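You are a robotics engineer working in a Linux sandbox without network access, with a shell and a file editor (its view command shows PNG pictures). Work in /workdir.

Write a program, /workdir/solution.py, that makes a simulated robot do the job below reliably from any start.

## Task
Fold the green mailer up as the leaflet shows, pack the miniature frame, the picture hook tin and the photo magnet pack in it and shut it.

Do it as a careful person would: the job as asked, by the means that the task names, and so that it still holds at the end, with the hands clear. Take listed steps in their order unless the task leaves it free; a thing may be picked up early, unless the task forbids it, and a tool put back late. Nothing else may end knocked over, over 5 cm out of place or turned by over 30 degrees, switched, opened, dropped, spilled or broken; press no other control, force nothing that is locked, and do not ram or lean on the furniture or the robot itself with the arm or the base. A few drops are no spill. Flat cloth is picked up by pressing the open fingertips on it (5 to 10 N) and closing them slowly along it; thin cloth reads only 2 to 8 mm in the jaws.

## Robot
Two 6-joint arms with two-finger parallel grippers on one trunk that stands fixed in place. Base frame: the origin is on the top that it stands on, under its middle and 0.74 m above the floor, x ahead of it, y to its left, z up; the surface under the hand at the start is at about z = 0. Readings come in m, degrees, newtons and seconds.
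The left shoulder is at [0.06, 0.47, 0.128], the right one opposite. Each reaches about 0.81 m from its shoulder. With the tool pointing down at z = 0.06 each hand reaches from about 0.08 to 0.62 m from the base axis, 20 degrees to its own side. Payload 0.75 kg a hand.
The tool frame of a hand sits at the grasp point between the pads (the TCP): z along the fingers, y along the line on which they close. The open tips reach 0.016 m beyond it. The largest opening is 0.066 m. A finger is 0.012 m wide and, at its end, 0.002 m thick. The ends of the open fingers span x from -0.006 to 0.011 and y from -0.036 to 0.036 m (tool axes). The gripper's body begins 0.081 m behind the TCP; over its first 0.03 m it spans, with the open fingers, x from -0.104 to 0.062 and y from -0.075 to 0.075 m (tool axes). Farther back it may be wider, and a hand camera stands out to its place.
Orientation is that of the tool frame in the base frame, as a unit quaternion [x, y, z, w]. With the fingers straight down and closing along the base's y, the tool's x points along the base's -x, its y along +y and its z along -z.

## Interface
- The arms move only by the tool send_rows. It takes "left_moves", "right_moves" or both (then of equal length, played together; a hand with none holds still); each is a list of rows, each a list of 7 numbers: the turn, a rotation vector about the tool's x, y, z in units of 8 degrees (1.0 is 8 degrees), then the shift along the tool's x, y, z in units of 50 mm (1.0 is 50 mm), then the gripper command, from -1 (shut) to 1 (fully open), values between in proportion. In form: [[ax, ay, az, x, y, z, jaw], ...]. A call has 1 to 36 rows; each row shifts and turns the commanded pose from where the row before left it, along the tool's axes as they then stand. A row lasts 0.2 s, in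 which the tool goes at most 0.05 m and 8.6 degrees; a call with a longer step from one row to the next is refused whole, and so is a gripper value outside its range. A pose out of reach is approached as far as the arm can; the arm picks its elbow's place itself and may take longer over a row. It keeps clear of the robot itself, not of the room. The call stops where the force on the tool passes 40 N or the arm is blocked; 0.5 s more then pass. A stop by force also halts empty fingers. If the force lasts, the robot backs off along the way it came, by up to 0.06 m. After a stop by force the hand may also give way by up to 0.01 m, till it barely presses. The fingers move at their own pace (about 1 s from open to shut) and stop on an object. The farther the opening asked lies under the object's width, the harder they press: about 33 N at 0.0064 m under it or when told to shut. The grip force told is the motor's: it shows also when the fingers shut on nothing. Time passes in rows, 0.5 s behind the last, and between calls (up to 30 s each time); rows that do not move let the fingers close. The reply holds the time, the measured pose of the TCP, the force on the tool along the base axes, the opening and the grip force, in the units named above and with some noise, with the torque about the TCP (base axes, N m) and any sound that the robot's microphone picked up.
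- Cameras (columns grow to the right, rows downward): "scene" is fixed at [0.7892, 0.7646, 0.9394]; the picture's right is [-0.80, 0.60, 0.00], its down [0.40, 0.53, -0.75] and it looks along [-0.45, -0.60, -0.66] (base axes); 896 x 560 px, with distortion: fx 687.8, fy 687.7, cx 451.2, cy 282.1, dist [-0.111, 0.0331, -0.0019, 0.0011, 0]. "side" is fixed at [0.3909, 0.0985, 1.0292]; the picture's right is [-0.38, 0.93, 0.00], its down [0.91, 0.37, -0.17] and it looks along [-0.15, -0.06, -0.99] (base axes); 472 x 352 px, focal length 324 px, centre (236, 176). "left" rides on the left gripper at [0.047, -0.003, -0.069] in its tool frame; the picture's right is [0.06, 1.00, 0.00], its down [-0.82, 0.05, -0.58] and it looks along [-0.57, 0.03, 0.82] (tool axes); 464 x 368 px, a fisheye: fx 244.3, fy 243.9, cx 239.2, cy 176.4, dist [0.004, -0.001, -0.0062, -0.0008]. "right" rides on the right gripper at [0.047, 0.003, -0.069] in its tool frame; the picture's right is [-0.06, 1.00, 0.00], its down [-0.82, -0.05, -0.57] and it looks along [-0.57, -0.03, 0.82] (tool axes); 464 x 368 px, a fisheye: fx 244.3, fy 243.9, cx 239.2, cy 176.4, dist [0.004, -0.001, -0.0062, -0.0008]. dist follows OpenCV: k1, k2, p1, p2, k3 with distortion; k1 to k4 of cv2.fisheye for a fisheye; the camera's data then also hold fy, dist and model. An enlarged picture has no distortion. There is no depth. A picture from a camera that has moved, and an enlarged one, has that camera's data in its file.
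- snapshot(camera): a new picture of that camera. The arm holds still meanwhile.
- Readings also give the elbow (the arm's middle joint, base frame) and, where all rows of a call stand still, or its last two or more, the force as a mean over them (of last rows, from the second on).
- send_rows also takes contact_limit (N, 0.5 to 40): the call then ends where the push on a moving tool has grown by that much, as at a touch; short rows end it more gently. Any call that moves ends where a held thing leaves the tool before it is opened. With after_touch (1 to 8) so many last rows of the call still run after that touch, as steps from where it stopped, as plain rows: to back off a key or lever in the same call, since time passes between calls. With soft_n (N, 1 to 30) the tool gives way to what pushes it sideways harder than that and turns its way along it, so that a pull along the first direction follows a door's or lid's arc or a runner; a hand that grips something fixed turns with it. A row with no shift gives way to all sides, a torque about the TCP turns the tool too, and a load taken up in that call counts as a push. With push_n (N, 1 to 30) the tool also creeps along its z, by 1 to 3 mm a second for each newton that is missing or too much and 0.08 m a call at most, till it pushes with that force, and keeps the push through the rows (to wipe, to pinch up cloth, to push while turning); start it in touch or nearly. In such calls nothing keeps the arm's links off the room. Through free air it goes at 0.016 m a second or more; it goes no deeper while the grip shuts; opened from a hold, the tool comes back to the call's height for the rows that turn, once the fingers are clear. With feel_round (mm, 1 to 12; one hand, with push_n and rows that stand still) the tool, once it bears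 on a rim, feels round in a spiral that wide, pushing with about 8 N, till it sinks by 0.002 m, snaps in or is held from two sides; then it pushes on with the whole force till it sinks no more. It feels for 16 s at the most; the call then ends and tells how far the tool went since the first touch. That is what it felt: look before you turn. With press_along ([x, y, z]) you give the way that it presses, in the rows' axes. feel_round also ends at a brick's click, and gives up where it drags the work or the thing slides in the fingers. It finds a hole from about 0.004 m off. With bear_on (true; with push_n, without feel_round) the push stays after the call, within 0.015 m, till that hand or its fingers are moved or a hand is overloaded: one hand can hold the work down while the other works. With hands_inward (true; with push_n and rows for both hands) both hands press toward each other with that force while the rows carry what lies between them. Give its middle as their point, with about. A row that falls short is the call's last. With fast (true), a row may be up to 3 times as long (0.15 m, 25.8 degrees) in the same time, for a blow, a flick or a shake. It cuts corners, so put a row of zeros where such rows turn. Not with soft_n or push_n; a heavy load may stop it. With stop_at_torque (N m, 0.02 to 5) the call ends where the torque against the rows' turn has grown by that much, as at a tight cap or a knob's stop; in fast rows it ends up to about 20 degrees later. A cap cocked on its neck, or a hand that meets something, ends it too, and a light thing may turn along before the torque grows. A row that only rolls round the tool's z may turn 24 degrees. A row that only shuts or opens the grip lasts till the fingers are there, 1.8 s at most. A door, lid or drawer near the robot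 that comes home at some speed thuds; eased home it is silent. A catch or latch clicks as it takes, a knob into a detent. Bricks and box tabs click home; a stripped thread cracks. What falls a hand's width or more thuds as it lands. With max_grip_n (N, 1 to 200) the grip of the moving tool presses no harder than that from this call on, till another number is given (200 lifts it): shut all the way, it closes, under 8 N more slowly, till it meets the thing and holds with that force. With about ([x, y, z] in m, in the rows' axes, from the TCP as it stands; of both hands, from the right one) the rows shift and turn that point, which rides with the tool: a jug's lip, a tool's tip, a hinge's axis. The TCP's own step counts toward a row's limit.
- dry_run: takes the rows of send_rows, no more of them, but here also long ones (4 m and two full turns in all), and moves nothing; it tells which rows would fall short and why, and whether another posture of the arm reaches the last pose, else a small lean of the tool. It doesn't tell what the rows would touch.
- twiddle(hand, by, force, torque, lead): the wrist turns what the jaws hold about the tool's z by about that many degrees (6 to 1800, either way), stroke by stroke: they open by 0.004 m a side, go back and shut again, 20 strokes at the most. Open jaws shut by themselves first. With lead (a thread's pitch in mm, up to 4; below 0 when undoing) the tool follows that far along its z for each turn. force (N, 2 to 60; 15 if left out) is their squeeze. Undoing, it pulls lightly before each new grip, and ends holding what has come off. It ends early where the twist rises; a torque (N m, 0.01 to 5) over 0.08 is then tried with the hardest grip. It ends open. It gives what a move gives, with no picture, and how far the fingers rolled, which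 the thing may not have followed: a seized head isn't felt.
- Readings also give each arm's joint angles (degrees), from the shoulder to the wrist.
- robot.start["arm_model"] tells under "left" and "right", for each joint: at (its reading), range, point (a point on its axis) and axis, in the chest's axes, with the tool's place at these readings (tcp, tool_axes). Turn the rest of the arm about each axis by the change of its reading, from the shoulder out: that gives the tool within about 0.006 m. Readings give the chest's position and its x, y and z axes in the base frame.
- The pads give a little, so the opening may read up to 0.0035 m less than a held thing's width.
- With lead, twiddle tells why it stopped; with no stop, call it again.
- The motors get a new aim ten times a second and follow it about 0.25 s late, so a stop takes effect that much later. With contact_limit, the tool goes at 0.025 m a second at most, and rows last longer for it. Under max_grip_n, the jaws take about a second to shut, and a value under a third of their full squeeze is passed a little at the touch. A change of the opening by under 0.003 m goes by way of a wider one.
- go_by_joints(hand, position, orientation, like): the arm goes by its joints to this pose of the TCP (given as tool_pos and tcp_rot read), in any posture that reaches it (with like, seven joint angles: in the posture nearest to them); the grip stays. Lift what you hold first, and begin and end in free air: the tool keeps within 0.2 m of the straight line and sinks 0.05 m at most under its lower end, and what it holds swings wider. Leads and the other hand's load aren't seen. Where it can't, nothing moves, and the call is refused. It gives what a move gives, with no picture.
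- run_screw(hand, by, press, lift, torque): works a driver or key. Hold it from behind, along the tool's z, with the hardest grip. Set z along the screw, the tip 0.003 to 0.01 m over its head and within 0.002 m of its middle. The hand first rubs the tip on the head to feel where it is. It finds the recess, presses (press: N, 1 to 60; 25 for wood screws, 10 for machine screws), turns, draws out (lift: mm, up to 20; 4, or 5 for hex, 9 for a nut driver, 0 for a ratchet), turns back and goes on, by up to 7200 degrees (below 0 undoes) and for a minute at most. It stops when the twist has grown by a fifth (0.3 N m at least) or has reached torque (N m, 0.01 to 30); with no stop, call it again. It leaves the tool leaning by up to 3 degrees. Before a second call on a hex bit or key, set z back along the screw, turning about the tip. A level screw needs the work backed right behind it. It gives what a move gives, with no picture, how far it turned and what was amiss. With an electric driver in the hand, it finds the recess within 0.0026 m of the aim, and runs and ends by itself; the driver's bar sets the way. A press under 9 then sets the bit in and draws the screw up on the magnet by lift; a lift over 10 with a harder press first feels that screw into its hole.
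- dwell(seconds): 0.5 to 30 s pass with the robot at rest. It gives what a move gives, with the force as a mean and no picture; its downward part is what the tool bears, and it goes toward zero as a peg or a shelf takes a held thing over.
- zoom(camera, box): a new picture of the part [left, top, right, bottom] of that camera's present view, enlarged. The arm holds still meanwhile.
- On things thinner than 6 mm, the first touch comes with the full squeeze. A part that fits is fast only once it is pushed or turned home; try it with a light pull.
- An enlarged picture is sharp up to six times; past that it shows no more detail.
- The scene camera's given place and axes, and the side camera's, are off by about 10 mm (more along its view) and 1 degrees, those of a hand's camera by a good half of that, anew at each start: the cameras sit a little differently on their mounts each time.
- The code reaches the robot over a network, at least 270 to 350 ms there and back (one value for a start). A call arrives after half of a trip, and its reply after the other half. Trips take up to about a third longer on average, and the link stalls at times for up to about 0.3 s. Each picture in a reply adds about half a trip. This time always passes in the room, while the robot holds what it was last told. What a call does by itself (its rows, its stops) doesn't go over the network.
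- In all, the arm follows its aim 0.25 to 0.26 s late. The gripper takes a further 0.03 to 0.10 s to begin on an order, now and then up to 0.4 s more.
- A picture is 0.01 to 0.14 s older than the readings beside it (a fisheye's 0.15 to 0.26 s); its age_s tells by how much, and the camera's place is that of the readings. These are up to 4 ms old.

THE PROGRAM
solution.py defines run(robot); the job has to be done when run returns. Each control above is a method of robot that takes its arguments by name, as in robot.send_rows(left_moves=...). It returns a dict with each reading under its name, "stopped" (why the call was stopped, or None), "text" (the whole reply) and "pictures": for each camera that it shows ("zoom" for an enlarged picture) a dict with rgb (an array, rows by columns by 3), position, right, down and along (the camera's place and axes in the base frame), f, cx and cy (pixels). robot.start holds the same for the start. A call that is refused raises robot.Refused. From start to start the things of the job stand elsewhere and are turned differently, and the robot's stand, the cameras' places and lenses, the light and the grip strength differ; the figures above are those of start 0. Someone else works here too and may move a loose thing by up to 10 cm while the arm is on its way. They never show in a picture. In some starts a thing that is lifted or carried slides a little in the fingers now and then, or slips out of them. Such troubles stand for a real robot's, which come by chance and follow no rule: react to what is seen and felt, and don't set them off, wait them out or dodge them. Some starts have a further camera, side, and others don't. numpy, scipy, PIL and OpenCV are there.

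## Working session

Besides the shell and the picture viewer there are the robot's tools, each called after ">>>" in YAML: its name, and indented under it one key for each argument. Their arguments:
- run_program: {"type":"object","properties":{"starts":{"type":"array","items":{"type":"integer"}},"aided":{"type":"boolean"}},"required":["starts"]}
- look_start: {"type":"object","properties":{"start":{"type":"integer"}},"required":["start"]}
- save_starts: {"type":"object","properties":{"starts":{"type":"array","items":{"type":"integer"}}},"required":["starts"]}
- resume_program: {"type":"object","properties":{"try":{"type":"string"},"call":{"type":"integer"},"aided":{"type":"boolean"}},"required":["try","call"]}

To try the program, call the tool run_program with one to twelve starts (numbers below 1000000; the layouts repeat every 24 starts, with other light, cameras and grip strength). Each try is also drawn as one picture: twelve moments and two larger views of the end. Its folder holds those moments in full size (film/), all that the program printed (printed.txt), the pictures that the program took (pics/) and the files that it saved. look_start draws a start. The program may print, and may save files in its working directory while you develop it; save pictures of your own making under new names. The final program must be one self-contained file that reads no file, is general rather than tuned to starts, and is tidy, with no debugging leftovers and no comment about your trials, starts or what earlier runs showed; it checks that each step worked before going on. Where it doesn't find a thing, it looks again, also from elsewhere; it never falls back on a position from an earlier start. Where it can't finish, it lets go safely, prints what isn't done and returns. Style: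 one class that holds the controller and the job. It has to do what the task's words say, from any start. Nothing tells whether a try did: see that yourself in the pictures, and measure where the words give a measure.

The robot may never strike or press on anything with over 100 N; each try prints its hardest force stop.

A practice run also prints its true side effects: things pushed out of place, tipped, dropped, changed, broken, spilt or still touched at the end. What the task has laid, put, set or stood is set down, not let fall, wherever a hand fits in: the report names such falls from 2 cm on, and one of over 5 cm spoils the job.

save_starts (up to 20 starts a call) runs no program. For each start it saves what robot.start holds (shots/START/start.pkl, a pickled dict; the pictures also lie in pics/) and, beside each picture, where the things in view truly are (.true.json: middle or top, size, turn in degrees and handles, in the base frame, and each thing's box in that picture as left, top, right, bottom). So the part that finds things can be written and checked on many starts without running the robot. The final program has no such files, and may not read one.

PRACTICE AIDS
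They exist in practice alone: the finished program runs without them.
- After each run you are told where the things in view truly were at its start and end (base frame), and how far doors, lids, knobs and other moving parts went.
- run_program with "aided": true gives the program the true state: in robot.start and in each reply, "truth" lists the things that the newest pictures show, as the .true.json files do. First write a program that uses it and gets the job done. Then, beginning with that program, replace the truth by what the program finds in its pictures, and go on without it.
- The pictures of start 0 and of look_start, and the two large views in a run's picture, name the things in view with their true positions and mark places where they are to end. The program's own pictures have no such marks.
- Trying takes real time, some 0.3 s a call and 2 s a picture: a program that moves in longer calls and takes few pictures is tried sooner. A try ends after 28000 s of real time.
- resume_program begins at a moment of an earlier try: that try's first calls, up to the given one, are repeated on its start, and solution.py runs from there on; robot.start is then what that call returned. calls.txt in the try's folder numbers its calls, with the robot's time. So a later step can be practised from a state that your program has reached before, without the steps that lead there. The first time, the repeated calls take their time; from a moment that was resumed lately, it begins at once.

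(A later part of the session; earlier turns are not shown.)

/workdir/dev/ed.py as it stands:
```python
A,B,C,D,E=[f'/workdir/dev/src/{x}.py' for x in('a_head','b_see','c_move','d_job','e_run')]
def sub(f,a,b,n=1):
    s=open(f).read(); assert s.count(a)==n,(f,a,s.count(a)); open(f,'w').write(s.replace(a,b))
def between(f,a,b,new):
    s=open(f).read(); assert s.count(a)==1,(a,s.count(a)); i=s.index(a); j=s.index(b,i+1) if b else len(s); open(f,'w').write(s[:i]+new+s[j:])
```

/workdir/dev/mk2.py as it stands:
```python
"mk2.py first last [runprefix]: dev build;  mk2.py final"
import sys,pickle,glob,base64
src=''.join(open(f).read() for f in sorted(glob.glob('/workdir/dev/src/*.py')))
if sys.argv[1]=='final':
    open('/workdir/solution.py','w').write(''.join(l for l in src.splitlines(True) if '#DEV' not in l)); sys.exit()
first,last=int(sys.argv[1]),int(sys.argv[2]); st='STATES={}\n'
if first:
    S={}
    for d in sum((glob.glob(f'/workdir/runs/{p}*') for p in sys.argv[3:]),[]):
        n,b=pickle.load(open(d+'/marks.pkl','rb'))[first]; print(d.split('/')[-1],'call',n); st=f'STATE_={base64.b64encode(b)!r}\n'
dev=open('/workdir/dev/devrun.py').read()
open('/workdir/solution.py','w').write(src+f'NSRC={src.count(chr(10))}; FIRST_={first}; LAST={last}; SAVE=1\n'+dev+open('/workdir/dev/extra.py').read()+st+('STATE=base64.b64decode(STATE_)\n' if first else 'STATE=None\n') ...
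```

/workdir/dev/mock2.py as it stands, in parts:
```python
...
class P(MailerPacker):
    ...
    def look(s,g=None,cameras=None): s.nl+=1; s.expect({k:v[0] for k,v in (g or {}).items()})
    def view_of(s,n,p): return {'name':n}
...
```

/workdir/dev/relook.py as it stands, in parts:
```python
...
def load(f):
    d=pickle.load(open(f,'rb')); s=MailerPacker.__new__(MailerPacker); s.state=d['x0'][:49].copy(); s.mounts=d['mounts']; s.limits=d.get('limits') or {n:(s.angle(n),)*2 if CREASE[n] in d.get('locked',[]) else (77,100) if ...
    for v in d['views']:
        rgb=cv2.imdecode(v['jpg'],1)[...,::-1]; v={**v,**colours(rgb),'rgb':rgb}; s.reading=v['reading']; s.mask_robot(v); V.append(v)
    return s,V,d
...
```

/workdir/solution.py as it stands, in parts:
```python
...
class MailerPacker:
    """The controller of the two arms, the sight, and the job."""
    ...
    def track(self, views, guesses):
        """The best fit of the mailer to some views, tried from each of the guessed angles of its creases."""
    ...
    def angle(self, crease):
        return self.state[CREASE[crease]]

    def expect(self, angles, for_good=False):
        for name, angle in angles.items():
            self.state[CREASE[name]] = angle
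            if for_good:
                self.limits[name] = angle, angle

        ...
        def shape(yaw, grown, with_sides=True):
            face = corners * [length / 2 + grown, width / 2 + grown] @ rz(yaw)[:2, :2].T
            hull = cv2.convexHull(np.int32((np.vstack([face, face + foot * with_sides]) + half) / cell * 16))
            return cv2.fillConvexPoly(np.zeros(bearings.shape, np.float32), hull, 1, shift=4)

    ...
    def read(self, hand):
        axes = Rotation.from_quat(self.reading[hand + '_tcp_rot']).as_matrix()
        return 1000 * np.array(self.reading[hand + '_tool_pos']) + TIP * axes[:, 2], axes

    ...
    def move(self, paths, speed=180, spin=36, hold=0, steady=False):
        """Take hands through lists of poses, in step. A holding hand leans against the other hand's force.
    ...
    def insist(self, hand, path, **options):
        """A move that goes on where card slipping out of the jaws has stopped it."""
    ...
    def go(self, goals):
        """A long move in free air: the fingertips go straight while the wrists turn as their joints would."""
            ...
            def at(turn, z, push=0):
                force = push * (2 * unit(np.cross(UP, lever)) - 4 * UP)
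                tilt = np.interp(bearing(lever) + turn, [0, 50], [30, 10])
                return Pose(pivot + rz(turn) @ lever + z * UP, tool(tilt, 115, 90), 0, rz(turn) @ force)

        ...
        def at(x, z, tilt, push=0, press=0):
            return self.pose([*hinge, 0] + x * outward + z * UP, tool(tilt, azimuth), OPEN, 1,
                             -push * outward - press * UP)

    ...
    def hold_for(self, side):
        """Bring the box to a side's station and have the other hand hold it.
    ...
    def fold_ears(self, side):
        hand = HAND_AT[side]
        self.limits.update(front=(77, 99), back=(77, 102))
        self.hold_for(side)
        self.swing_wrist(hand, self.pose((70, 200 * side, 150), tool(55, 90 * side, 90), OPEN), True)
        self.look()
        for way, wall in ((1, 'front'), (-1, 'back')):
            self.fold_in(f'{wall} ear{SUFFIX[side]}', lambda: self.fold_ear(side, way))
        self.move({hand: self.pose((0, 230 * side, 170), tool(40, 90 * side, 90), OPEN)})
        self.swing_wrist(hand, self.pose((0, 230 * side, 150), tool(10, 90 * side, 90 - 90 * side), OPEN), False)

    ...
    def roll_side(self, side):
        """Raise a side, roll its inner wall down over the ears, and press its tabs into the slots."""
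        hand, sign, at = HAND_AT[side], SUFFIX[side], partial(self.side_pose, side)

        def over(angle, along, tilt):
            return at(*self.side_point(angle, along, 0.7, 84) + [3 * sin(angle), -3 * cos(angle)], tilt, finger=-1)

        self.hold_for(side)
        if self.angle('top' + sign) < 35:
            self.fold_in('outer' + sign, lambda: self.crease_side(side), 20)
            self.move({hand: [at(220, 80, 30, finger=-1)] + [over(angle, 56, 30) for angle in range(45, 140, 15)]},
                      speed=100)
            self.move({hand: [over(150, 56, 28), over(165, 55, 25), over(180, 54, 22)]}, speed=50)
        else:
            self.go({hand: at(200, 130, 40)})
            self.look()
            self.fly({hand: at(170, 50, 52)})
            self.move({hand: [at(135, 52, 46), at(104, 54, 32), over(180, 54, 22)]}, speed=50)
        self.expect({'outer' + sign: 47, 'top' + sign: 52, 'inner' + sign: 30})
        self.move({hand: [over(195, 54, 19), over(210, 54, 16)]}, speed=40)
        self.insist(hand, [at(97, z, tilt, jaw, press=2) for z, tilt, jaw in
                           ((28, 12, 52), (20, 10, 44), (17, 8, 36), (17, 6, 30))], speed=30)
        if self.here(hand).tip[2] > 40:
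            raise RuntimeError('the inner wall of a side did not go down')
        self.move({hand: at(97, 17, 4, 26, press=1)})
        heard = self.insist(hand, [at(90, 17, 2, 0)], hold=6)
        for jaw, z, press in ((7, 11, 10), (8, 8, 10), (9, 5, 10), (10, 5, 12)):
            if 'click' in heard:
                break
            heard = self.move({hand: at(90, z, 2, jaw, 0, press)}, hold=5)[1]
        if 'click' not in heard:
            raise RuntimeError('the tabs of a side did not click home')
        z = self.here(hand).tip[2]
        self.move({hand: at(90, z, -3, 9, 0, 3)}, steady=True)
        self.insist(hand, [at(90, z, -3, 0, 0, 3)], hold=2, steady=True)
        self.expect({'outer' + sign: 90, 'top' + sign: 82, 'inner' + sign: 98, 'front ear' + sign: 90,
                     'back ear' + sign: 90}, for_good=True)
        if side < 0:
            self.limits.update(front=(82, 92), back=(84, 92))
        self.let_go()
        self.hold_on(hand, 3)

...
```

View /tmp/m.png

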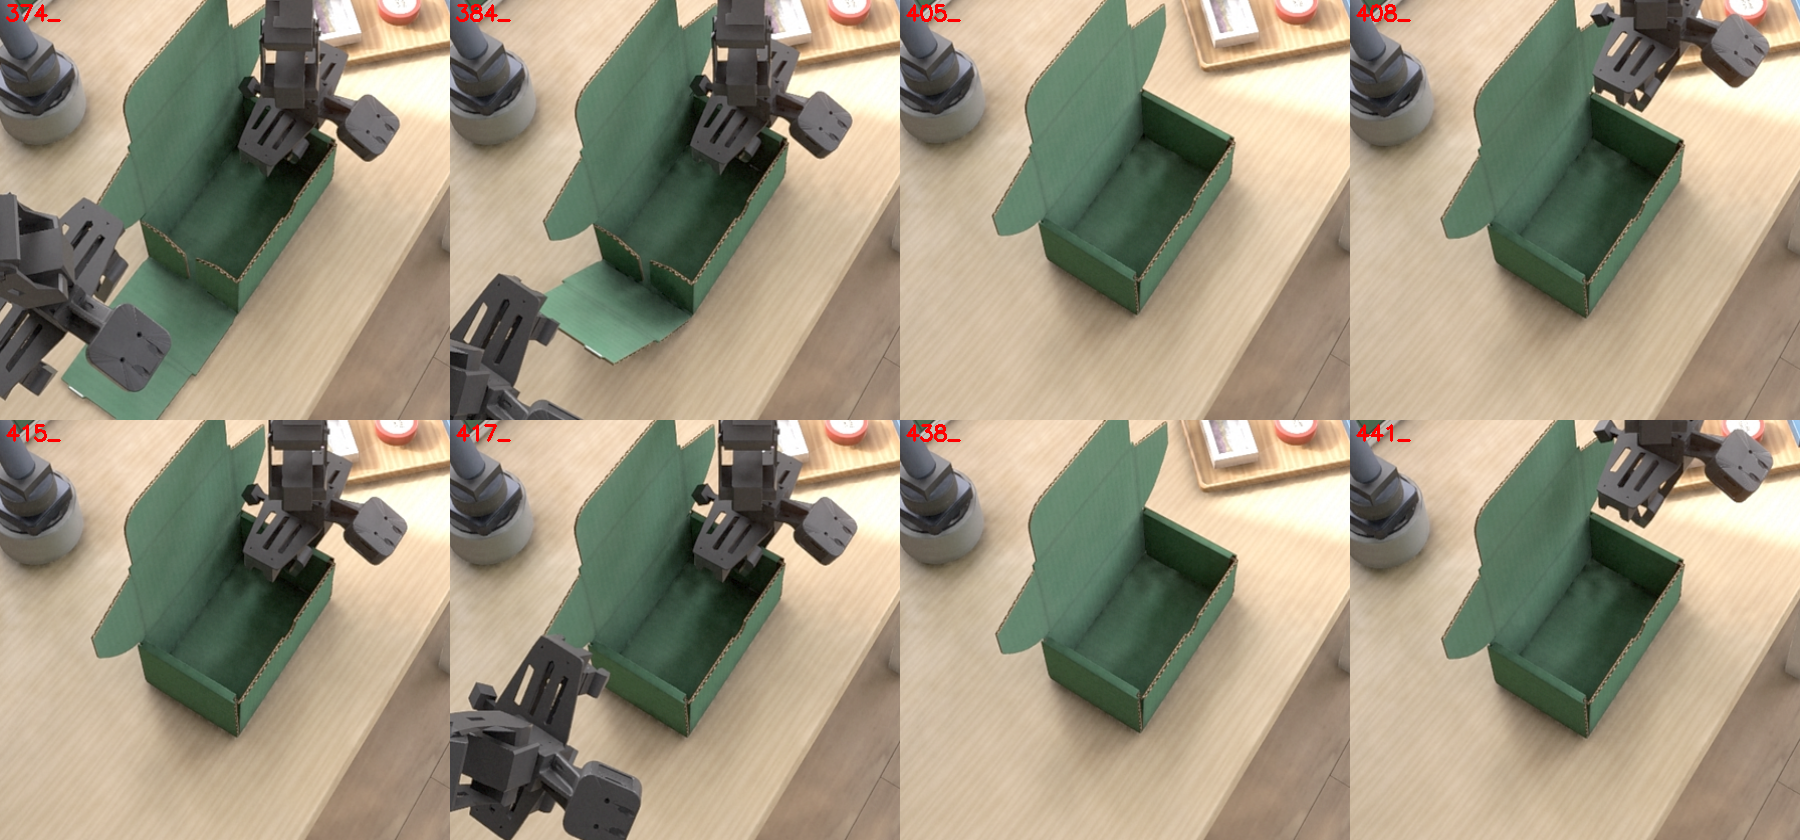

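```bash
cd /workdir; python3 - <<'E'
exec(open('/workdir/dev/ed.py').read())
sub(D,'''        """Raise a side, roll its inner wall down over the ears, and press its tabs into the slots."""
''','''        """Raise a side, roll its inner wall down over the ears, and press its tabs into the slots.

        The tabs are home when they click, or when the side is seen to stay rolled with no hand on it.
        """
''')
sub(D,'''        self.hold_for(side)
        if self.angle('top' + sign) < 35:
''','''        rolled, stays = {'outer' + sign: 90, 'top' + sign: 82, 'inner' + sign: 98}, False
        self.hold_for(side)
        if self.angle('top' + sign) < 35:
''')
sub(D,'''            self.go({hand: at(200, 130, 40)})
            self.look()
''','''            self.go({hand: at(200, 130, 40)})
            self.look({name: (self.angle(name), angle) for name, angle in rolled.items()})
            stays = self.angle('outer' + sign) > 80 and sum(map(self.angle, rolled)) > 240
''')
sub(D,'''        self.insist(hand, [at(97, z, tilt, jaw, press=2) for z, tilt, jaw in
                           ((28, 12, 52), (20, 10, 44), (17, 8, 36), (17, 6, 30))], speed=30)
''','''        early = self.insist(hand, [at(97, z, tilt, jaw, press=2) for z, tilt, jaw in
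                                   ((28, 12, 52), (20, 10, 44), (17, 8, 36), (17, 6, 30))], speed=30)
''')
sub(D,'''        self.move({hand: at(97, 17, 4, 26, press=1)})
''','''        early += self.move({hand: at(97, 17, 4, 26, press=1)})[1]
''')
sub(D,'''        if 'click' not in heard:
            raise''','''        if 'click' not in early + heard and not stays:
            raise''')
sub(D,'''        self.expect({'outer' + sign: 90, 'top' + sign: 82, 'inner' + sign: 98, 'front ear' + sign: 90,
                     'back ear' + sign: 90}, for_good=True)
''','''        self.expect({**rolled, 'front ear' + sign: 90, 'back ear' + sign: 90}, for_good=True)
''')
E
python3 dev/mk2.py final; awk 'length>120' solution.py; python3 -m py_compile solution.py; diff dev/final_082.py solution.py; grep -n "def move" -A48 solution.py | grep -n "return\|text"
cat > /tmp/t3.py <<'E'
import sys,json,cv2,numpy as np
sys.path.insert(0,'/workdir')
import solution as S
d='/workdir/runs/082_start1020/pics/'
def pic(n):
    j=json.load(open(d+n+'.json')); j['rgb']=cv2.imread(d+n+'.png')[...,::-1].copy(); return j
for n,first in (('405_zoom',(47,52,30)),('417_zoom',(47,52,30)),('417_zoom',(85,52,30)),('384_zoom',(47,52,30))):
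    p=S.MailerPacker.__new__(S.MailerPacker); p.table_edge=400; p.hues={k:[] for k in S.ERRORS}; p.mask_robot=lambda v:None
    p.state=np.zeros(S.STATE_SIZE); p.limits=dict.fromkeys(S.CREASE,(-75,170)); p.scene=pic(n); p.state[:3]=277,7,-1
    p.expect({'outer+':90,'top+':82,'inner+':98,'front ear+':90,'back ear+':90},True)
    p.expect({'front':86,'back':89,'front ear-':90,'back ear-':90,'lid':3,'tuck':1})
    rolled={'outer-':90,'top-':82,'inner-':98}
    p.expect(dict(zip(rolled,first)))
    v=p.view_of('scene',pic(n))
    p.state[:19]=p.track([v],{}).state[:19]
    b=p.track([v],{k:(p.angle(k),a) for k,a in rolled.items()})
    a0=[round(p.angle(k)) for k in rolled]; p.state[:19]=b.state[:19]
    print(n,a0,[round(p.angle(k)) for k in rolled],b.hits,b.misses,p.state[:3].round())
E
python3 /tmp/t3.py; python3 dev/mock2.py 0 21 2>&1 | grep -i "error\|Traceback\|Stopped\|shut\." | head
```

```text
1456c1456,1459
<         """Raise a side, roll its inner wall down over the ears, and press its tabs into the slots."""
---
>         """Raise a side, roll its inner wall down over the ears, and press its tabs into the slots.
> 
>         The tabs are home when they click, or when the side is seen to stay rolled with no hand on it.
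>         """
1461a1465
>         rolled, stays = {'outer' + sign: 90, 'top' + sign: 82, 'inner' + sign: 98}, False
1470c1474,1475
<             self.look()
---
>             self.look({name: (self.angle(name), angle) for name, angle in rolled.items()})
>             stays = self.angle('outer' + sign) > 80 and sum(map(self.angle, rolled)) > 240
1475,1476c1480,1481
<         self.insist(hand, [at(97, z, tilt, jaw, press=2) for z, tilt, jaw in
<                            ((28, 12, 52), (20, 10, 44), (17, 8, 36), (17, 6, 30))], speed=30)
---
>         early = self.insist(hand, [at(97, z, tilt, jaw, press=2) for z, tilt, jaw in
>                                    ((28, 12, 52), (20, 10, 44), (17, 8, 36), (17, 6, 30))], speed=30)
1479c1484
<         self.move({hand: at(97, 17, 4, 26, press=1)})
---
>         early += self.move({hand: at(97, 17, 4, 26, press=1)})[1]
1485c1490
<         if 'click' not in heard:
---
>         if 'click' not in early + heard and not stays:
1490,1491c1495
<         self.expect({'outer' + sign: 90, 'top' + sign: 82, 'inner' + sign: 98, 'front ear' + sign: 90,
<                      'back ear' + sign: 90}, for_good=True)
---
>         self.expect({**rolled, 'front ear' + sign: 90, 'back ear' + sign: 90}, for_good=True)
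31:893-        return self.play({hand: some + [[0.] * 6 + some[-1][6:]] * hold for hand, some in rows.items()})
43:905-            told += reply['text']
44:906-            if reply['stopped'] or 'out of reach' in reply['text']:
47:909-                return reply['stopped'] or 'out of reach', told
48:910-        return '', told
405_zoom [71, 52, 30] [94, 82, 98] 263 21 [296.   8.   1.]
417_zoom [72, 52, 30] [71, 82, 30] 195 14 [296.   8.   1.]
417_zoom [86, 52, 30] [95, 52, 30] 200 21 [296.   8.   1.]
384_zoom [41, -18, 25] [41, -15, 21] 235 28 [297.   8.   1.]
```

```bash
cd /workdir; python3 - <<'E'
exec(open('/workdir/dev/ed.py').read())
sub(D,'''            self.look({name: (self.angle(name), angle) for name, angle in rolled.items()})
            stays = self.angle('outer' + sign) > 80 and sum(map(self.angle, rolled)) > 240
''','''            self.look({name: (angle, self.angle(name)) for name, angle in rolled.items()})
            stays = self.angle('outer' + sign) > 82
''')
sub(D,'is seen to stay rolled with no hand on it','is seen to stay upright with no hand on it')
E
python3 dev/mk2.py final; awk 'length>120' solution.py; python3 -m py_compile solution.py
sed -i 's/{k:(p.angle(k),a) for/{k:(a,p.angle(k)) for/; s/(.384_zoom.,(47,52,30)))/("384_zoom",(47,52,30)),("451_zoom",(47,52,30)),("484_zoom",(47,52,30)),("374_zoom",(20,52,30)))/' /tmp/t3.py; python3 /tmp/t3.py; python3 dev/mock2.py 0 2>&1 | tail -3; cp solution.py dev/final_083.py
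```

```text
405_zoom [71, 52, 30] [94, 82, 98] 263 21 [296.   8.   1.]
417_zoom [72, 52, 30] [71, 82, 98] 197 16 [296.   8.   1.]
417_zoom [86, 52, 30] [95, 52, 30] 201 20 [296.   8.   1.]
384_zoom [41, -18, 25] [41, -15, 21] 235 28 [297.   8.   1.]
451_zoom [71, 52, 30] [107, 82, 98] 218 21 [297.  13.   1.]
484_zoom [71, 52, 30] [97, 52, 98] 221 21 [299.  18.   2.]
374_zoom [1, 52, 30] [-2, 83, 93] 213 23 [294.   8.  -0.]
fold_wings:1740 fold_in:1884 fold_wing:1729 l rmin 1 0:167
fold_wings:1740 fold_in:1884 fold_wing:1728 r rmin 1 0:159
fold_wings:1740 fold_in:1884 fold_wing:1729 r rmin 1 0:174
```

>>> run_program:
  starts: [1020,1027,1037,1043,1044]

```text
start 1020: the program ran to its end; ended at 1007 s after 580 calls; force stops 0; side effects: none; picture: runs/083_start1020/film.png
truly, at the start (base frame, m): green mailer middle [0.245, -0.146, 0.002], turned 67.0 degrees; miniature frame middle [0.222, 0.281, 0.013], turned -45.0 degrees; green mailer inside top [0.242, -0.144, 0.003], turned 67.0 degrees; picture hook tin middle [0.282, 0.342, 0.013], turned -45.0 degrees; photo magnet pack middle [0.342, 0.402, 0.013], turned -45.0 degrees; green mailer right outer wall middle [0.296, -0.027, 0.002], turned to -0.0 degrees (shut 90.0, open 0.0); green mailer right wall top middle [0.312, 0.008, 0.002], turned to 0.0 degrees (shut 90.0, open 0.0); green mailer right inner wall middle [0.327, 0.044, 0.002], turned to 0.0 degrees (shut 90.0, open 0.0); green mailer right back ear middle [0.208, -0.004, 0.002], turned to 0.0 degrees (shut 90.0, open 0.0); green mailer right front ear middle [0.374, -0.076, 0.002], turned to -0.0 degrees (shut 90.0, open 0.0); green mailer back wall middle [0.161, -0.109, 0.002], turned to -0.0 degrees (shut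 90.0, open 0.0); green mailer right lid wing middle [0.121, 0.026, 0.002], turned to 0.0 degrees (shut 90.0, open 0.0); green mailer front wall middle [0.33, -0.182, 0.002], turned to 0.0 degrees (shut 90.0, open 0.0); gift tray middle [0.282, 0.342, 0.006], turned -45.0 degrees; green mailer lid middle [0.078, -0.074, 0.002], turned to -0.0 degrees (shut 90.0, open 0.0); green mailer left back ear middle [0.117, -0.216, 0.002], turned to 0.0 degrees (shut 90.0, open 0.0)
truly, at the end (base frame, m): green mailer middle [0.269, 0.012, 0.002], turned 91.0 degrees; miniature frame middle [0.26, 0.013, 0.011], turned 0.0 degrees; picture hook tin middle [0.265, 0.013, 0.027], turned -14.0 degrees; photo magnet pack middle [0.265, 0.012, 0.043], turned 1.0 degrees; gift tray middle [0.282, 0.342, 0.006], turned -45.0 degrees; green mailer right wall top middle [0.267, 0.102, 0.073], turned to 83.8 degrees (shut 90.0, open 0.0); green mailer right outer wall middle [0.267, 0.105, 0.037], turned to 89.6 degrees (shut 90.0, open 0.0); green mailer right front ear middle [0.302, 0.103, 0.038], turned to 89.9 degrees (shut 90.0, open 0.0); green mailer right inner wall middle [0.267, 0.098, 0.038], turned to 95.6 degrees (shut 90.0, open 0.0); green mailer right lid wing middle [0.265, 0.093, 0.044], turned to 91.6 degrees (shut 90.0, open 0.0); green mailer left wall top middle [0.271, -0.078, 0.073], turned to 81.2 degrees (shut 90.0, open 0.0); green mailer left outer wall middle [0.271, -0.082, 0.037], turned to 89.7 degrees (shut 90.0, open 0.0); green mailer left back ear middle [0.24, -0.079, 0.035], turned to 89.5 degrees (shut 90.0, open 0.0); green mailer left front ear middle [0.306, -0.077, 0.038], turned to 89.5 degrees (shut 90.0, open 0.0); green mailer left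 inner wall middle [0.271, -0.075, 0.039], turned to 98.2 degrees (shut 90.0, open 0.0); green mailer left lid wing middle [0.269, -0.07, 0.044], turned to 91.2 degrees (shut 90.0, open 0.0)
truly, parts that move: green mailer right outer wall turns from 90 (shut) to 0 (open) degrees: -0 at the start, -0 to 90.4 on the way, 89.6 at the end; green mailer right wall top turns from 90 (shut) to 0 (open) degrees: 0 at the start, 0 to 98.1 on the way, 83.8 at the end; green mailer right inner wall turns from 90 (shut) to 0 (open) degrees: 0 at the start, -1.3 to 109 on the way, 95.6 at the end; green mailer right back ear turns from 90 (shut) to 0 (open) degrees: 0 at the start, -60.1 to 172 on the way, 89.5 at the end; green mailer right front ear turns from 90 (shut) to 0 (open) degrees: -0 at the start, -27.7 to 172 on the way, 89.9 at the end; green mailer back wall turns from 90 (shut) to 0 (open) degrees: -0 at the start, -0 to 158.1 on the way, 91.1 at the end; green mailer right lid wing turns from 90 (shut) to 0 (open) degrees: 0 at the start, -20.5 to 172 on the way, 91.6 at the end; green mailer front wall turns from 90 (shut) to 0 (open) degrees: 0 at the start, 0 to 148.4 on the way, 83.2 at the end
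The mailer is folded up, packed and shut.

start 1027: the program ran to its end; ended at 951 s after 541 calls; force stops 1, the hardest at 46 N; side effects: none; picture: runs/083_start1027/film.png
truly, at the start (base frame, m): green mailer middle [0.237, -0.027, 0.002], turned 123.0 degrees; miniature frame middle [0.231, 0.404, 0.013], turned -155.0 degrees; green mailer inside top [0.234, -0.029, 0.003], turned 123.0 degrees; picture hook tin middle [0.267, 0.327, 0.013], turned -155.0 degrees; photo magnet pack middle [0.303, 0.25, 0.013], turned -155.0 degrees; green mailer front wall middle [0.314, 0.023, 0.002], turned to 0.0 degrees (shut 90.0, open 0.0); green mailer right front ear middle [0.251, 0.119, 0.002], turned to -0.0 degrees (shut 90.0, open 0.0); green mailer left front ear middle [0.375, -0.075, 0.002], turned to -0.0 degrees (shut 90.0, open 0.0); green mailer right outer wall middle [0.167, 0.082, 0.002], turned to -0.0 degrees (shut 90.0, open 0.0); green mailer left outer wall middle [0.307, -0.135, 0.002], turned to -0.0 degrees (shut 90.0, open 0.0); green mailer back wall middle [0.159, -0.077, 0.002], turned to -0.0 degrees (shut 90.0, open 0.0); green mailer right wall top middle [0.146, 0.115, 0.002], turned to 0.0 degrees (shut 90.0, open 0.0); green mailer left wall top middle [0.328, -0.168, 0.002], turned to 0.0 degrees (shut 90.0, open 0.0); green mailer right back ear middle [0.098, 0.021, 0.002], turned to 0.0 degrees (shut 90.0, open 0.0); green mailer left back ear middle [0.223, -0.173, 0.002], turned to 0.0 degrees (shut 90.0, open 0.0); green mailer right inner wall middle [0.126, 0.147, 0.002], turned to 0.0 degrees (shut 90.0, open 0.0)
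truly, at the end (base frame, m): green mailer middle [0.272, 0.016, 0.002], turned 94.0 degrees; miniature frame middle [0.263, 0.013, 0.011], turned -175.0 degrees; picture hook tin middle [0.259, 0.017, 0.027], turned -117.0 degrees; photo magnet pack middle [0.263, 0.016, 0.043], turned -176.0 degrees; gift tray middle [0.267, 0.327, 0.006], turned -155.0 degrees; green mailer right wall top middle [0.265, 0.106, 0.073], turned to 83.4 degrees (shut 90.0, open 0.0); green mailer right outer wall middle [0.265, 0.109, 0.037], turned to 89.6 degrees (shut 90.0, open 0.0); green mailer right front ear middle [0.301, 0.108, 0.038], turned to 89.9 degrees (shut 90.0, open 0.0); green mailer right inner wall middle [0.266, 0.102, 0.038], turned to 96.0 degrees (shut 90.0, open 0.0); green mailer right back ear middle [0.235, 0.103, 0.035], turned to 89.5 degrees (shut 90.0, open 0.0); green mailer right lid wing middle [0.264, 0.097, 0.044], turned to 91.3 degrees (shut 90.0, open 0.0); green mailer left wall top middle [0.278, -0.074, 0.073], turned to 83.2 degrees (shut 90.0, open 0.0); green mailer left outer wall middle [0.278, -0.078, 0.037], turned to 89.7 degrees (shut 90.0, open 0.0); green mailer left back ear middle [0.247, -0.076, 0.035], turned to 89.5 degrees (shut 90.0, open 0.0); green mailer left inner wall middle [0.278, -0.071, 0.038], turned to 96.1 degrees (shut 90.0, open 0.0); green mailer left front ear middle [0.313, -0.072, 0.038], turned to 89.9 degrees (shut 90.0, open 0.0)
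truly, parts that move: green mailer front wall turns from 90 (shut) to 0 (open) degrees: 0 at the start, 0 to 148.3 on the way, 83.1 at the end; green mailer right front ear turns from 90 (shut) to 0 (open) degrees: -0 at the start, -27.4 to 172 on the way, 89.9 at the end; green mailer left front ear turns from 90 (shut) to 0 (open) degrees: -0 at the start, -27.4 to 172 on the way, 89.9 at the end; green mailer right outer wall turns from 90 (shut) to 0 (open) degrees: -0 at the start, -0.1 to 90.4 on the way, 89.6 at the end; green mailer left outer wall turns from 90 (shut) to 0 (open) degrees: -0 at the start, -0.5 to 90.4 on the way, 89.7 at the end; green mailer back wall turns from 90 (shut) to 0 (open) degrees: -0 at the start, -0 to 157.8 on the way, 91.1 at the end; green mailer right wall top turns from 90 (shut) to 0 (open) degrees: 0 at the start, 0 to 99 on the way, 83.4 at the end; green mailer left wall top turns from 90 (shut) to 0 (open) degrees: 0 at the start, -0.2 to 98 on the way, 83.2 at the end
The mailer is folded up, packed and shut.

start 1037: the program ran to its end; ended at 964 s after 546 calls; force stops 0; side effects: none; picture: runs/083_start1037/film.png
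truly, at the start (base frame, m): green mailer middle [0.156, -0.089, 0.002], turned 114.0 degrees; miniature frame middle [0.017, 0.307, 0.013], turned -94.0 degrees; green mailer inside top [0.152, -0.091, 0.003], turned 114.0 degrees; picture hook tin middle [0.102, 0.301, 0.013], turned -94.0 degrees; photo magnet pack middle [0.187, 0.295, 0.013], turned -94.0 degrees; green mailer left inner wall middle [0.24, -0.277, 0.002], turned to 0.0 degrees (shut 90.0, open 0.0); gift tray middle [0.102, 0.301, 0.006], turned -94.0 degrees; green mailer left wall top middle [0.225, -0.242, 0.002], turned to 0.0 degrees (shut 90.0, open 0.0); green mailer left outer wall middle [0.209, -0.207, 0.002], turned to -0.0 degrees (shut 90.0, open 0.0); green mailer left front ear middle [0.286, -0.157, 0.002], turned to -0.0 degrees (shut 90.0, open 0.0); green mailer left back ear middle [0.12, -0.231, 0.002], turned to 0.0 degrees (shut 90.0, open 0.0); green mailer right front ear middle [0.191, 0.053, 0.002], turned to -0.0 degrees (shut 90.0, open 0.0); green mailer right inner wall middle [0.072, 0.099, 0.002], turned to 0.0 degrees (shut 90.0, open 0.0)
truly, at the end (base frame, m): green mailer middle [0.269, 0.009, 0.002], turned 90.0 degrees; miniature frame middle [0.261, 0.008, 0.011], turned 0.0 degrees; green mailer inside top [0.265, 0.009, 0.003], turned 90.0 degrees; picture hook tin middle [0.262, 0.01, 0.027], turned -19.0 degrees; photo magnet pack middle [0.261, 0.009, 0.043], turned 5.0 degrees; gift tray middle [0.102, 0.301, 0.006], turned -94.0 degrees; green mailer right wall top middle [0.269, 0.099, 0.073], turned to 84.9 degrees (shut 90.0, open 0.0); green mailer right outer wall middle [0.269, 0.103, 0.037], turned to 89.6 degrees (shut 90.0,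 open 0.0); green mailer right back ear middle [0.239, 0.099, 0.035], turned to 89.5 degrees (shut 90.0, open 0.0); green mailer right front ear middle [0.301, 0.099, 0.036], turned to 89.5 degrees (shut 90.0, open 0.0); green mailer right inner wall middle [0.269, 0.096, 0.038], turned to 94.5 degrees (shut 90.0, open 0.0); green mailer left wall top middle [0.268, -0.081, 0.073], turned to 83.7 degrees (shut 90.0, open 0.0); green mailer right lid wing middle [0.267, 0.091, 0.044], turned to 91.1 degrees (shut 90.0, open 0.0); green mailer left outer wall middle [0.268, -0.084, 0.037], turned to 89.6 degrees (shut 90.0, open 0.0); green mailer left back ear middle [0.237, -0.081, 0.035], turned to 89.5 degrees (shut 90.0, open 0.0); green mailer left front ear middle [0.3, -0.081, 0.036], turned to 89.5 degrees (shut 90.0, open 0.0)
truly, parts that move: green mailer left inner wall turns from 90 (shut) to 0 (open) degrees: 0 at the start, -0.1 to 99.9 on the way, 95.6 at the end; green mailer left wall top turns from 90 (shut) to 0 (open) degrees: 0 at the start, -0.5 to 98.1 on the way, 83.7 at the end; green mailer left outer wall turns from 90 (shut) to 0 (open) degrees: -0 at the start, -0.1 to 90.4 on the way, 89.6 at the end; green mailer left front ear turns from 90 (shut) to 0 (open) degrees: -0 at the start, -27.8 to 172 on the way, 89.5 at the end; green mailer left back ear turns from 90 (shut) to 0 (open) degrees: 0 at the start, -63.5 to 172 on the way, 89.5 at the end; green mailer right front ear turns from 90 (shut) to 0 (open) degrees: -0 at the start, -27.8 to 172 on the way, 89.5 at the end; green mailer right inner wall turns from 90 (shut) to 0 (open) degrees: 0 at the start, -0.1 to 108.9 on the way, 94.5 at the end; green mailer left lid wing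 turns from 90 (shut) to 0 (open) degrees: 0 at the start, -1 to 172 on the way, 91.6 at the end
The mailer is folded up, packed and shut.

start 1043: the program ran to its end; ended at 977 s after 567 calls; force stops 0; side effects: none; picture: runs/083_start1043/film.png
truly, at the start (base frame, m): green mailer middle [0.241, -0.129, 0.002], turned 116.0 degrees; miniature frame middle [0.336, 0.328, 0.013], turned 103.0 degrees; green mailer inside top [0.237, -0.131, 0.003], turned 116.0 degrees; picture hook tin middle [0.253, 0.308, 0.013], turned 103.0 degrees; photo magnet pack middle [0.17, 0.289, 0.013], turned 103.0 degrees; green mailer right front ear middle [0.272, 0.014, 0.002], turned to -0.0 degrees (shut 90.0, open 0.0); green mailer front wall middle [0.323, -0.089, 0.002], turned to 0.0 degrees (shut 90.0, open 0.0); green mailer right outer wall middle [0.185, -0.013, 0.002], turned to -0.0 degrees (shut 90.0, open 0.0); green mailer right wall top middle [0.168, 0.022, 0.002], turned to 0.0 degrees (shut 90.0, open 0.0); green mailer right inner wall middle [0.151, 0.056, 0.002], turned to 0.0 degrees (shut 90.0, open 0.0); green mailer right back ear middle [0.109, -0.065, 0.002], turned to 0.0 degrees (shut 90.0, open 0.0); gift tray middle [0.253, 0.308, 0.006], turned 103.0 degrees; green mailer left front ear middle [0.373, -0.193, 0.002], turned to -0.0 degrees (shut 90.0, open 0.0); green mailer back wall middle [0.158, -0.169, 0.002], turned to -0.0 degrees (shut 90.0, open 0.0); green mailer left outer wall middle [0.297, -0.245, 0.002], turned to -0.0 degrees (shut 90.0, open 0.0); green mailer right lid wing middle [0.03, -0.111, 0.002], turned to 0.0 degrees (shut 90.0, open 0.0)
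truly, at the end (base frame, m): green mailer middle [0.274, 0.017, 0.002], turned 91.0 degrees; miniature frame middle [0.268, 0.017, 0.011], turned -179.0 degrees; green mailer inside top [0.27, 0.017, 0.003], turned 91.0 degrees; picture hook tin middle [0.268, 0.016, 0.027], turned 145.0 degrees; photo magnet pack middle [0.267, 0.019, 0.043], turned -167.0 degrees; gift tray middle [0.252, 0.308, 0.006], turned 103.0 degrees; green mailer right wall top middle [0.273, 0.108, 0.073], turned to 83.4 degrees (shut 90.0, open 0.0); green mailer right outer wall middle [0.273, 0.111, 0.037], turned to 89.6 degrees (shut 90.0, open 0.0); green mailer right front ear middle [0.308, 0.108, 0.038], turned to 89.5 degrees (shut 90.0, open 0.0); green mailer right inner wall middle [0.273, 0.104, 0.038], turned to 96.0 degrees (shut 90.0, open 0.0); green mailer right lid wing middle [0.272, 0.099, 0.044], turned to 91.4 degrees (shut 90.0, open 0.0); green mailer left wall top middle [0.276, -0.073, 0.073], turned to 82.4 degrees (shut 90.0, open 0.0); green mailer left outer wall middle [0.276, -0.076, 0.037], turned to 89.7 degrees (shut 90.0, open 0.0); green mailer left back ear middle [0.245, -0.073, 0.035], turned to 89.5 degrees (shut 90.0, open 0.0); green mailer left front ear middle [0.311, -0.072, 0.038], turned to 89.5 degrees (shut 90.0, open 0.0); green mailer left inner wall middle [0.276, -0.069, 0.038], turned to 97.0 degrees (shut 90.0, open 0.0)
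truly, parts that move: green mailer right front ear turns from 90 (shut) to 0 (open) degrees: -0 at the start, -24.3 to 172 on the way, 89.5 at the end; green mailer front wall turns from 90 (shut) to 0 (open) degrees: 0 at the start, 0 to 147.2 on the way, 84 at the end; green mailer right outer wall turns from 90 (shut) to 0 (open) degrees: -0 at the start, -0 to 90.4 on the way, 89.6 at the end; green mailer right wall top turns from 90 (shut) to 0 (open) degrees: 0 at the start, 0 to 97.7 on the way, 83.4 at the end; green mailer right inner wall turns from 90 (shut) to 0 (open) degrees: 0 at the start, -1.6 to 109.3 on the way, 96 at the end; green mailer right back ear turns from 90 (shut) to 0 (open) degrees: 0 at the start, -59.2 to 172 on the way, 89.5 at the end; green mailer left front ear turns from 90 (shut) to 0 (open) degrees: -0 at the start, -24.3 to 172 on the way, 89.5 at the end; green mailer back wall turns from 90 (shut) to 0 (open) degrees: -0 at the start, -0 to 157.9 on the way, 91.1 at the end
The mailer is folded up, packed and shut.

start 1044: the program ran to its end; ended at 902 s after 548 calls; force stops 0; side effects: none; picture: runs/083_start1044/film.png
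truly, at the start (base frame, m): green mailer middle [0.245, -0.146, 0.002], turned 67.0 degrees; miniature frame middle [0.222, 0.281, 0.013], turned -45.0 degrees; green mailer inside top [0.242, -0.144, 0.003], turned 67.0 degrees; picture hook tin middle [0.282, 0.342, 0.013], turned -45.0 degrees; photo magnet pack middle [0.342, 0.402, 0.013], turned -45.0 degrees; green mailer right wall top middle [0.312, 0.008, 0.002], turned to 0.0 degrees (shut 90.0, open 0.0); green mailer right outer wall middle [0.296, -0.027, 0.002], turned to -0.0 degrees (shut 90.0, open 0.0); green mailer right front ear middle [0.374, -0.076, 0.002], turned to -0.0 degrees (shut 90.0, open 0.0); green mailer right inner wall middle [0.327, 0.044, 0.002], turned to 0.0 degrees (shut 90.0, open 0.0); green mailer right back ear middle [0.208, -0.004, 0.002], turned to 0.0 degrees (shut 90.0, open 0.0); green mailer front wall middle [0.33, -0.182, 0.002], turned to 0.0 degrees (shut 90.0, open 0.0); green mailer back wall middle [0.161, -0.109, 0.002], turned to -0.0 degrees (shut 90.0, open 0.0); green mailer right lid wing middle [0.121, 0.026, 0.002], turned to 0.0 degrees (shut 90.0, open 0.0); gift tray middle [0.282, 0.342, 0.006], turned -45.0 degrees; green mailer left front ear middle [0.283, -0.287, 0.002], turned to -0.0 degrees (shut 90.0, open 0.0); green mailer lid middle [0.078, -0.074, 0.002], turned to -0.0 degrees (shut 90.0, open 0.0)
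truly, at the end (base frame, m): green mailer middle [0.276, 0.007, 0.002], turned 89.0 degrees; miniature frame middle [0.268, 0.008, 0.011], turned -2.0 degrees; picture hook tin middle [0.268, 0.007, 0.027], turned -16.0 degrees; photo magnet pack middle [0.27, 0.007, 0.043], turned -2.0 degrees; gift tray middle [0.282, 0.342, 0.006], turned -45.0 degrees; green mailer right wall top middle [0.277, 0.098, 0.073], turned to 82.8 degrees (shut 90.0, open 0.0); green mailer right outer wall middle [0.277, 0.101, 0.037], turned to 89.7 degrees (shut 90.0, open 0.0); green mailer left wall top middle [0.275, -0.083, 0.073], turned to 81.2 degrees (shut 90.0, open 0.0); green mailer right inner wall middle [0.277, 0.094, 0.038], turned to 96.5 degrees (shut 90.0, open 0.0); green mailer right front ear middle [0.309, 0.097, 0.036], turned to 89.5 degrees (shut 90.0, open 0.0); green mailer right lid wing middle [0.276, 0.089, 0.044], turned to 91.3 degrees (shut 90.0, open 0.0); green mailer left outer wall middle [0.275, -0.086, 0.037], turned to 89.7 degrees (shut 90.0, open 0.0); green mailer left back ear middle [0.244, -0.082, 0.035], turned to 89.5 degrees (shut 90.0, open 0.0); green mailer left front ear middle [0.307, -0.083, 0.036], turned to 89.5 degrees (shut 90.0, open 0.0); green mailer left inner wall middle [0.275, -0.079, 0.039], turned to 98.1 degrees (shut 90.0, open 0.0); green mailer left lid wing middle [0.273, -0.074, 0.044], turned to 91.1 degrees (shut 90.0, open 0.0)
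truly, parts that move: green mailer right wall top turns from 90 (shut) to 0 (open) degrees: 0 at the start, -0.1 to 97.1 on the way, 82.8 at the end; green mailer right outer wall turns from 90 (shut) to 0 (open) degrees: -0 at the start, -0 to 90.4 on the way, 89.7 at the end; green mailer right front ear turns from 90 (shut) to 0 (open) degrees: -0 at the start, -25.5 to 172 on the way, 89.5 at the end; green mailer right inner wall turns from 90 (shut) to 0 (open) degrees: 0 at the start, 0 to 109.9 on the way, 96.5 at the end; green mailer right back ear turns from 90 (shut) to 0 (open) degrees: 0 at the start, -66.2 to 172 on the way, 89.5 at the end; green mailer front wall turns from 90 (shut) to 0 (open) degrees: 0 at the start, 0 to 147.7 on the way, 89.2 at the end; green mailer back wall turns from 90 (shut) to 0 (open) degrees: -0 at the start, -0 to 160.2 on the way, 91.1 at the end; green mailer right lid wing turns from 90 (shut) to 0 (open) degrees: 0 at the start, -23.1 to 172 on the way, 91.3 at the end
The mailer is folded up, packed and shut.
```

```bash
cd /workdir; cmp solution.py runs/083_start1044/solution.py && echo same; grep -n "DEV\|open(\|imwrite\|pickle" solution.py; grep -c "^class " solution.py; python3 - <<'E'
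import glob,cv2,numpy as np
ims=[]
for n in (1020,1027,1037,1043,1044):
    f=sorted(glob.glob(f'runs/083_start{n}/pics/*_zoom.png'))[-1]
    im=cv2.imread(f); h,w=im.shape[:2]; im=cv2.resize(im[h//5:h*9//10,w//4:w*3//4],(380,350)); im=np.uint8(255*(im/255)**0.7); cv2.putText(im,str(n),(5,20),0,0.7,(0,0,255),2); ims.append(im)
cv2.imwrite('/tmp/m.png',np.hstack(ims))
E
```

```text
same
1
```

View /tmp/m.png

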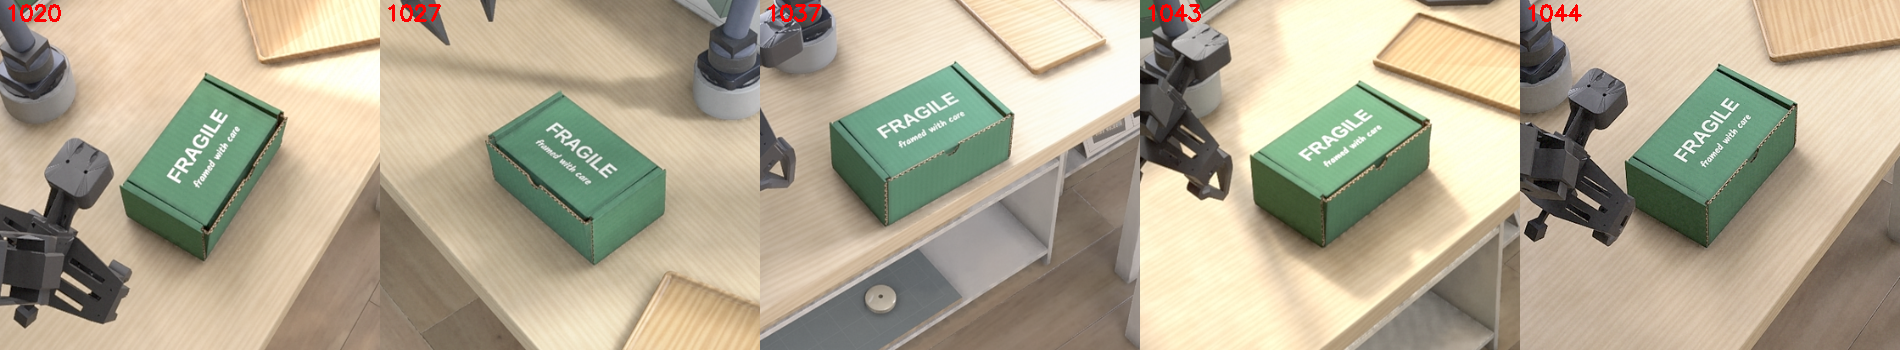

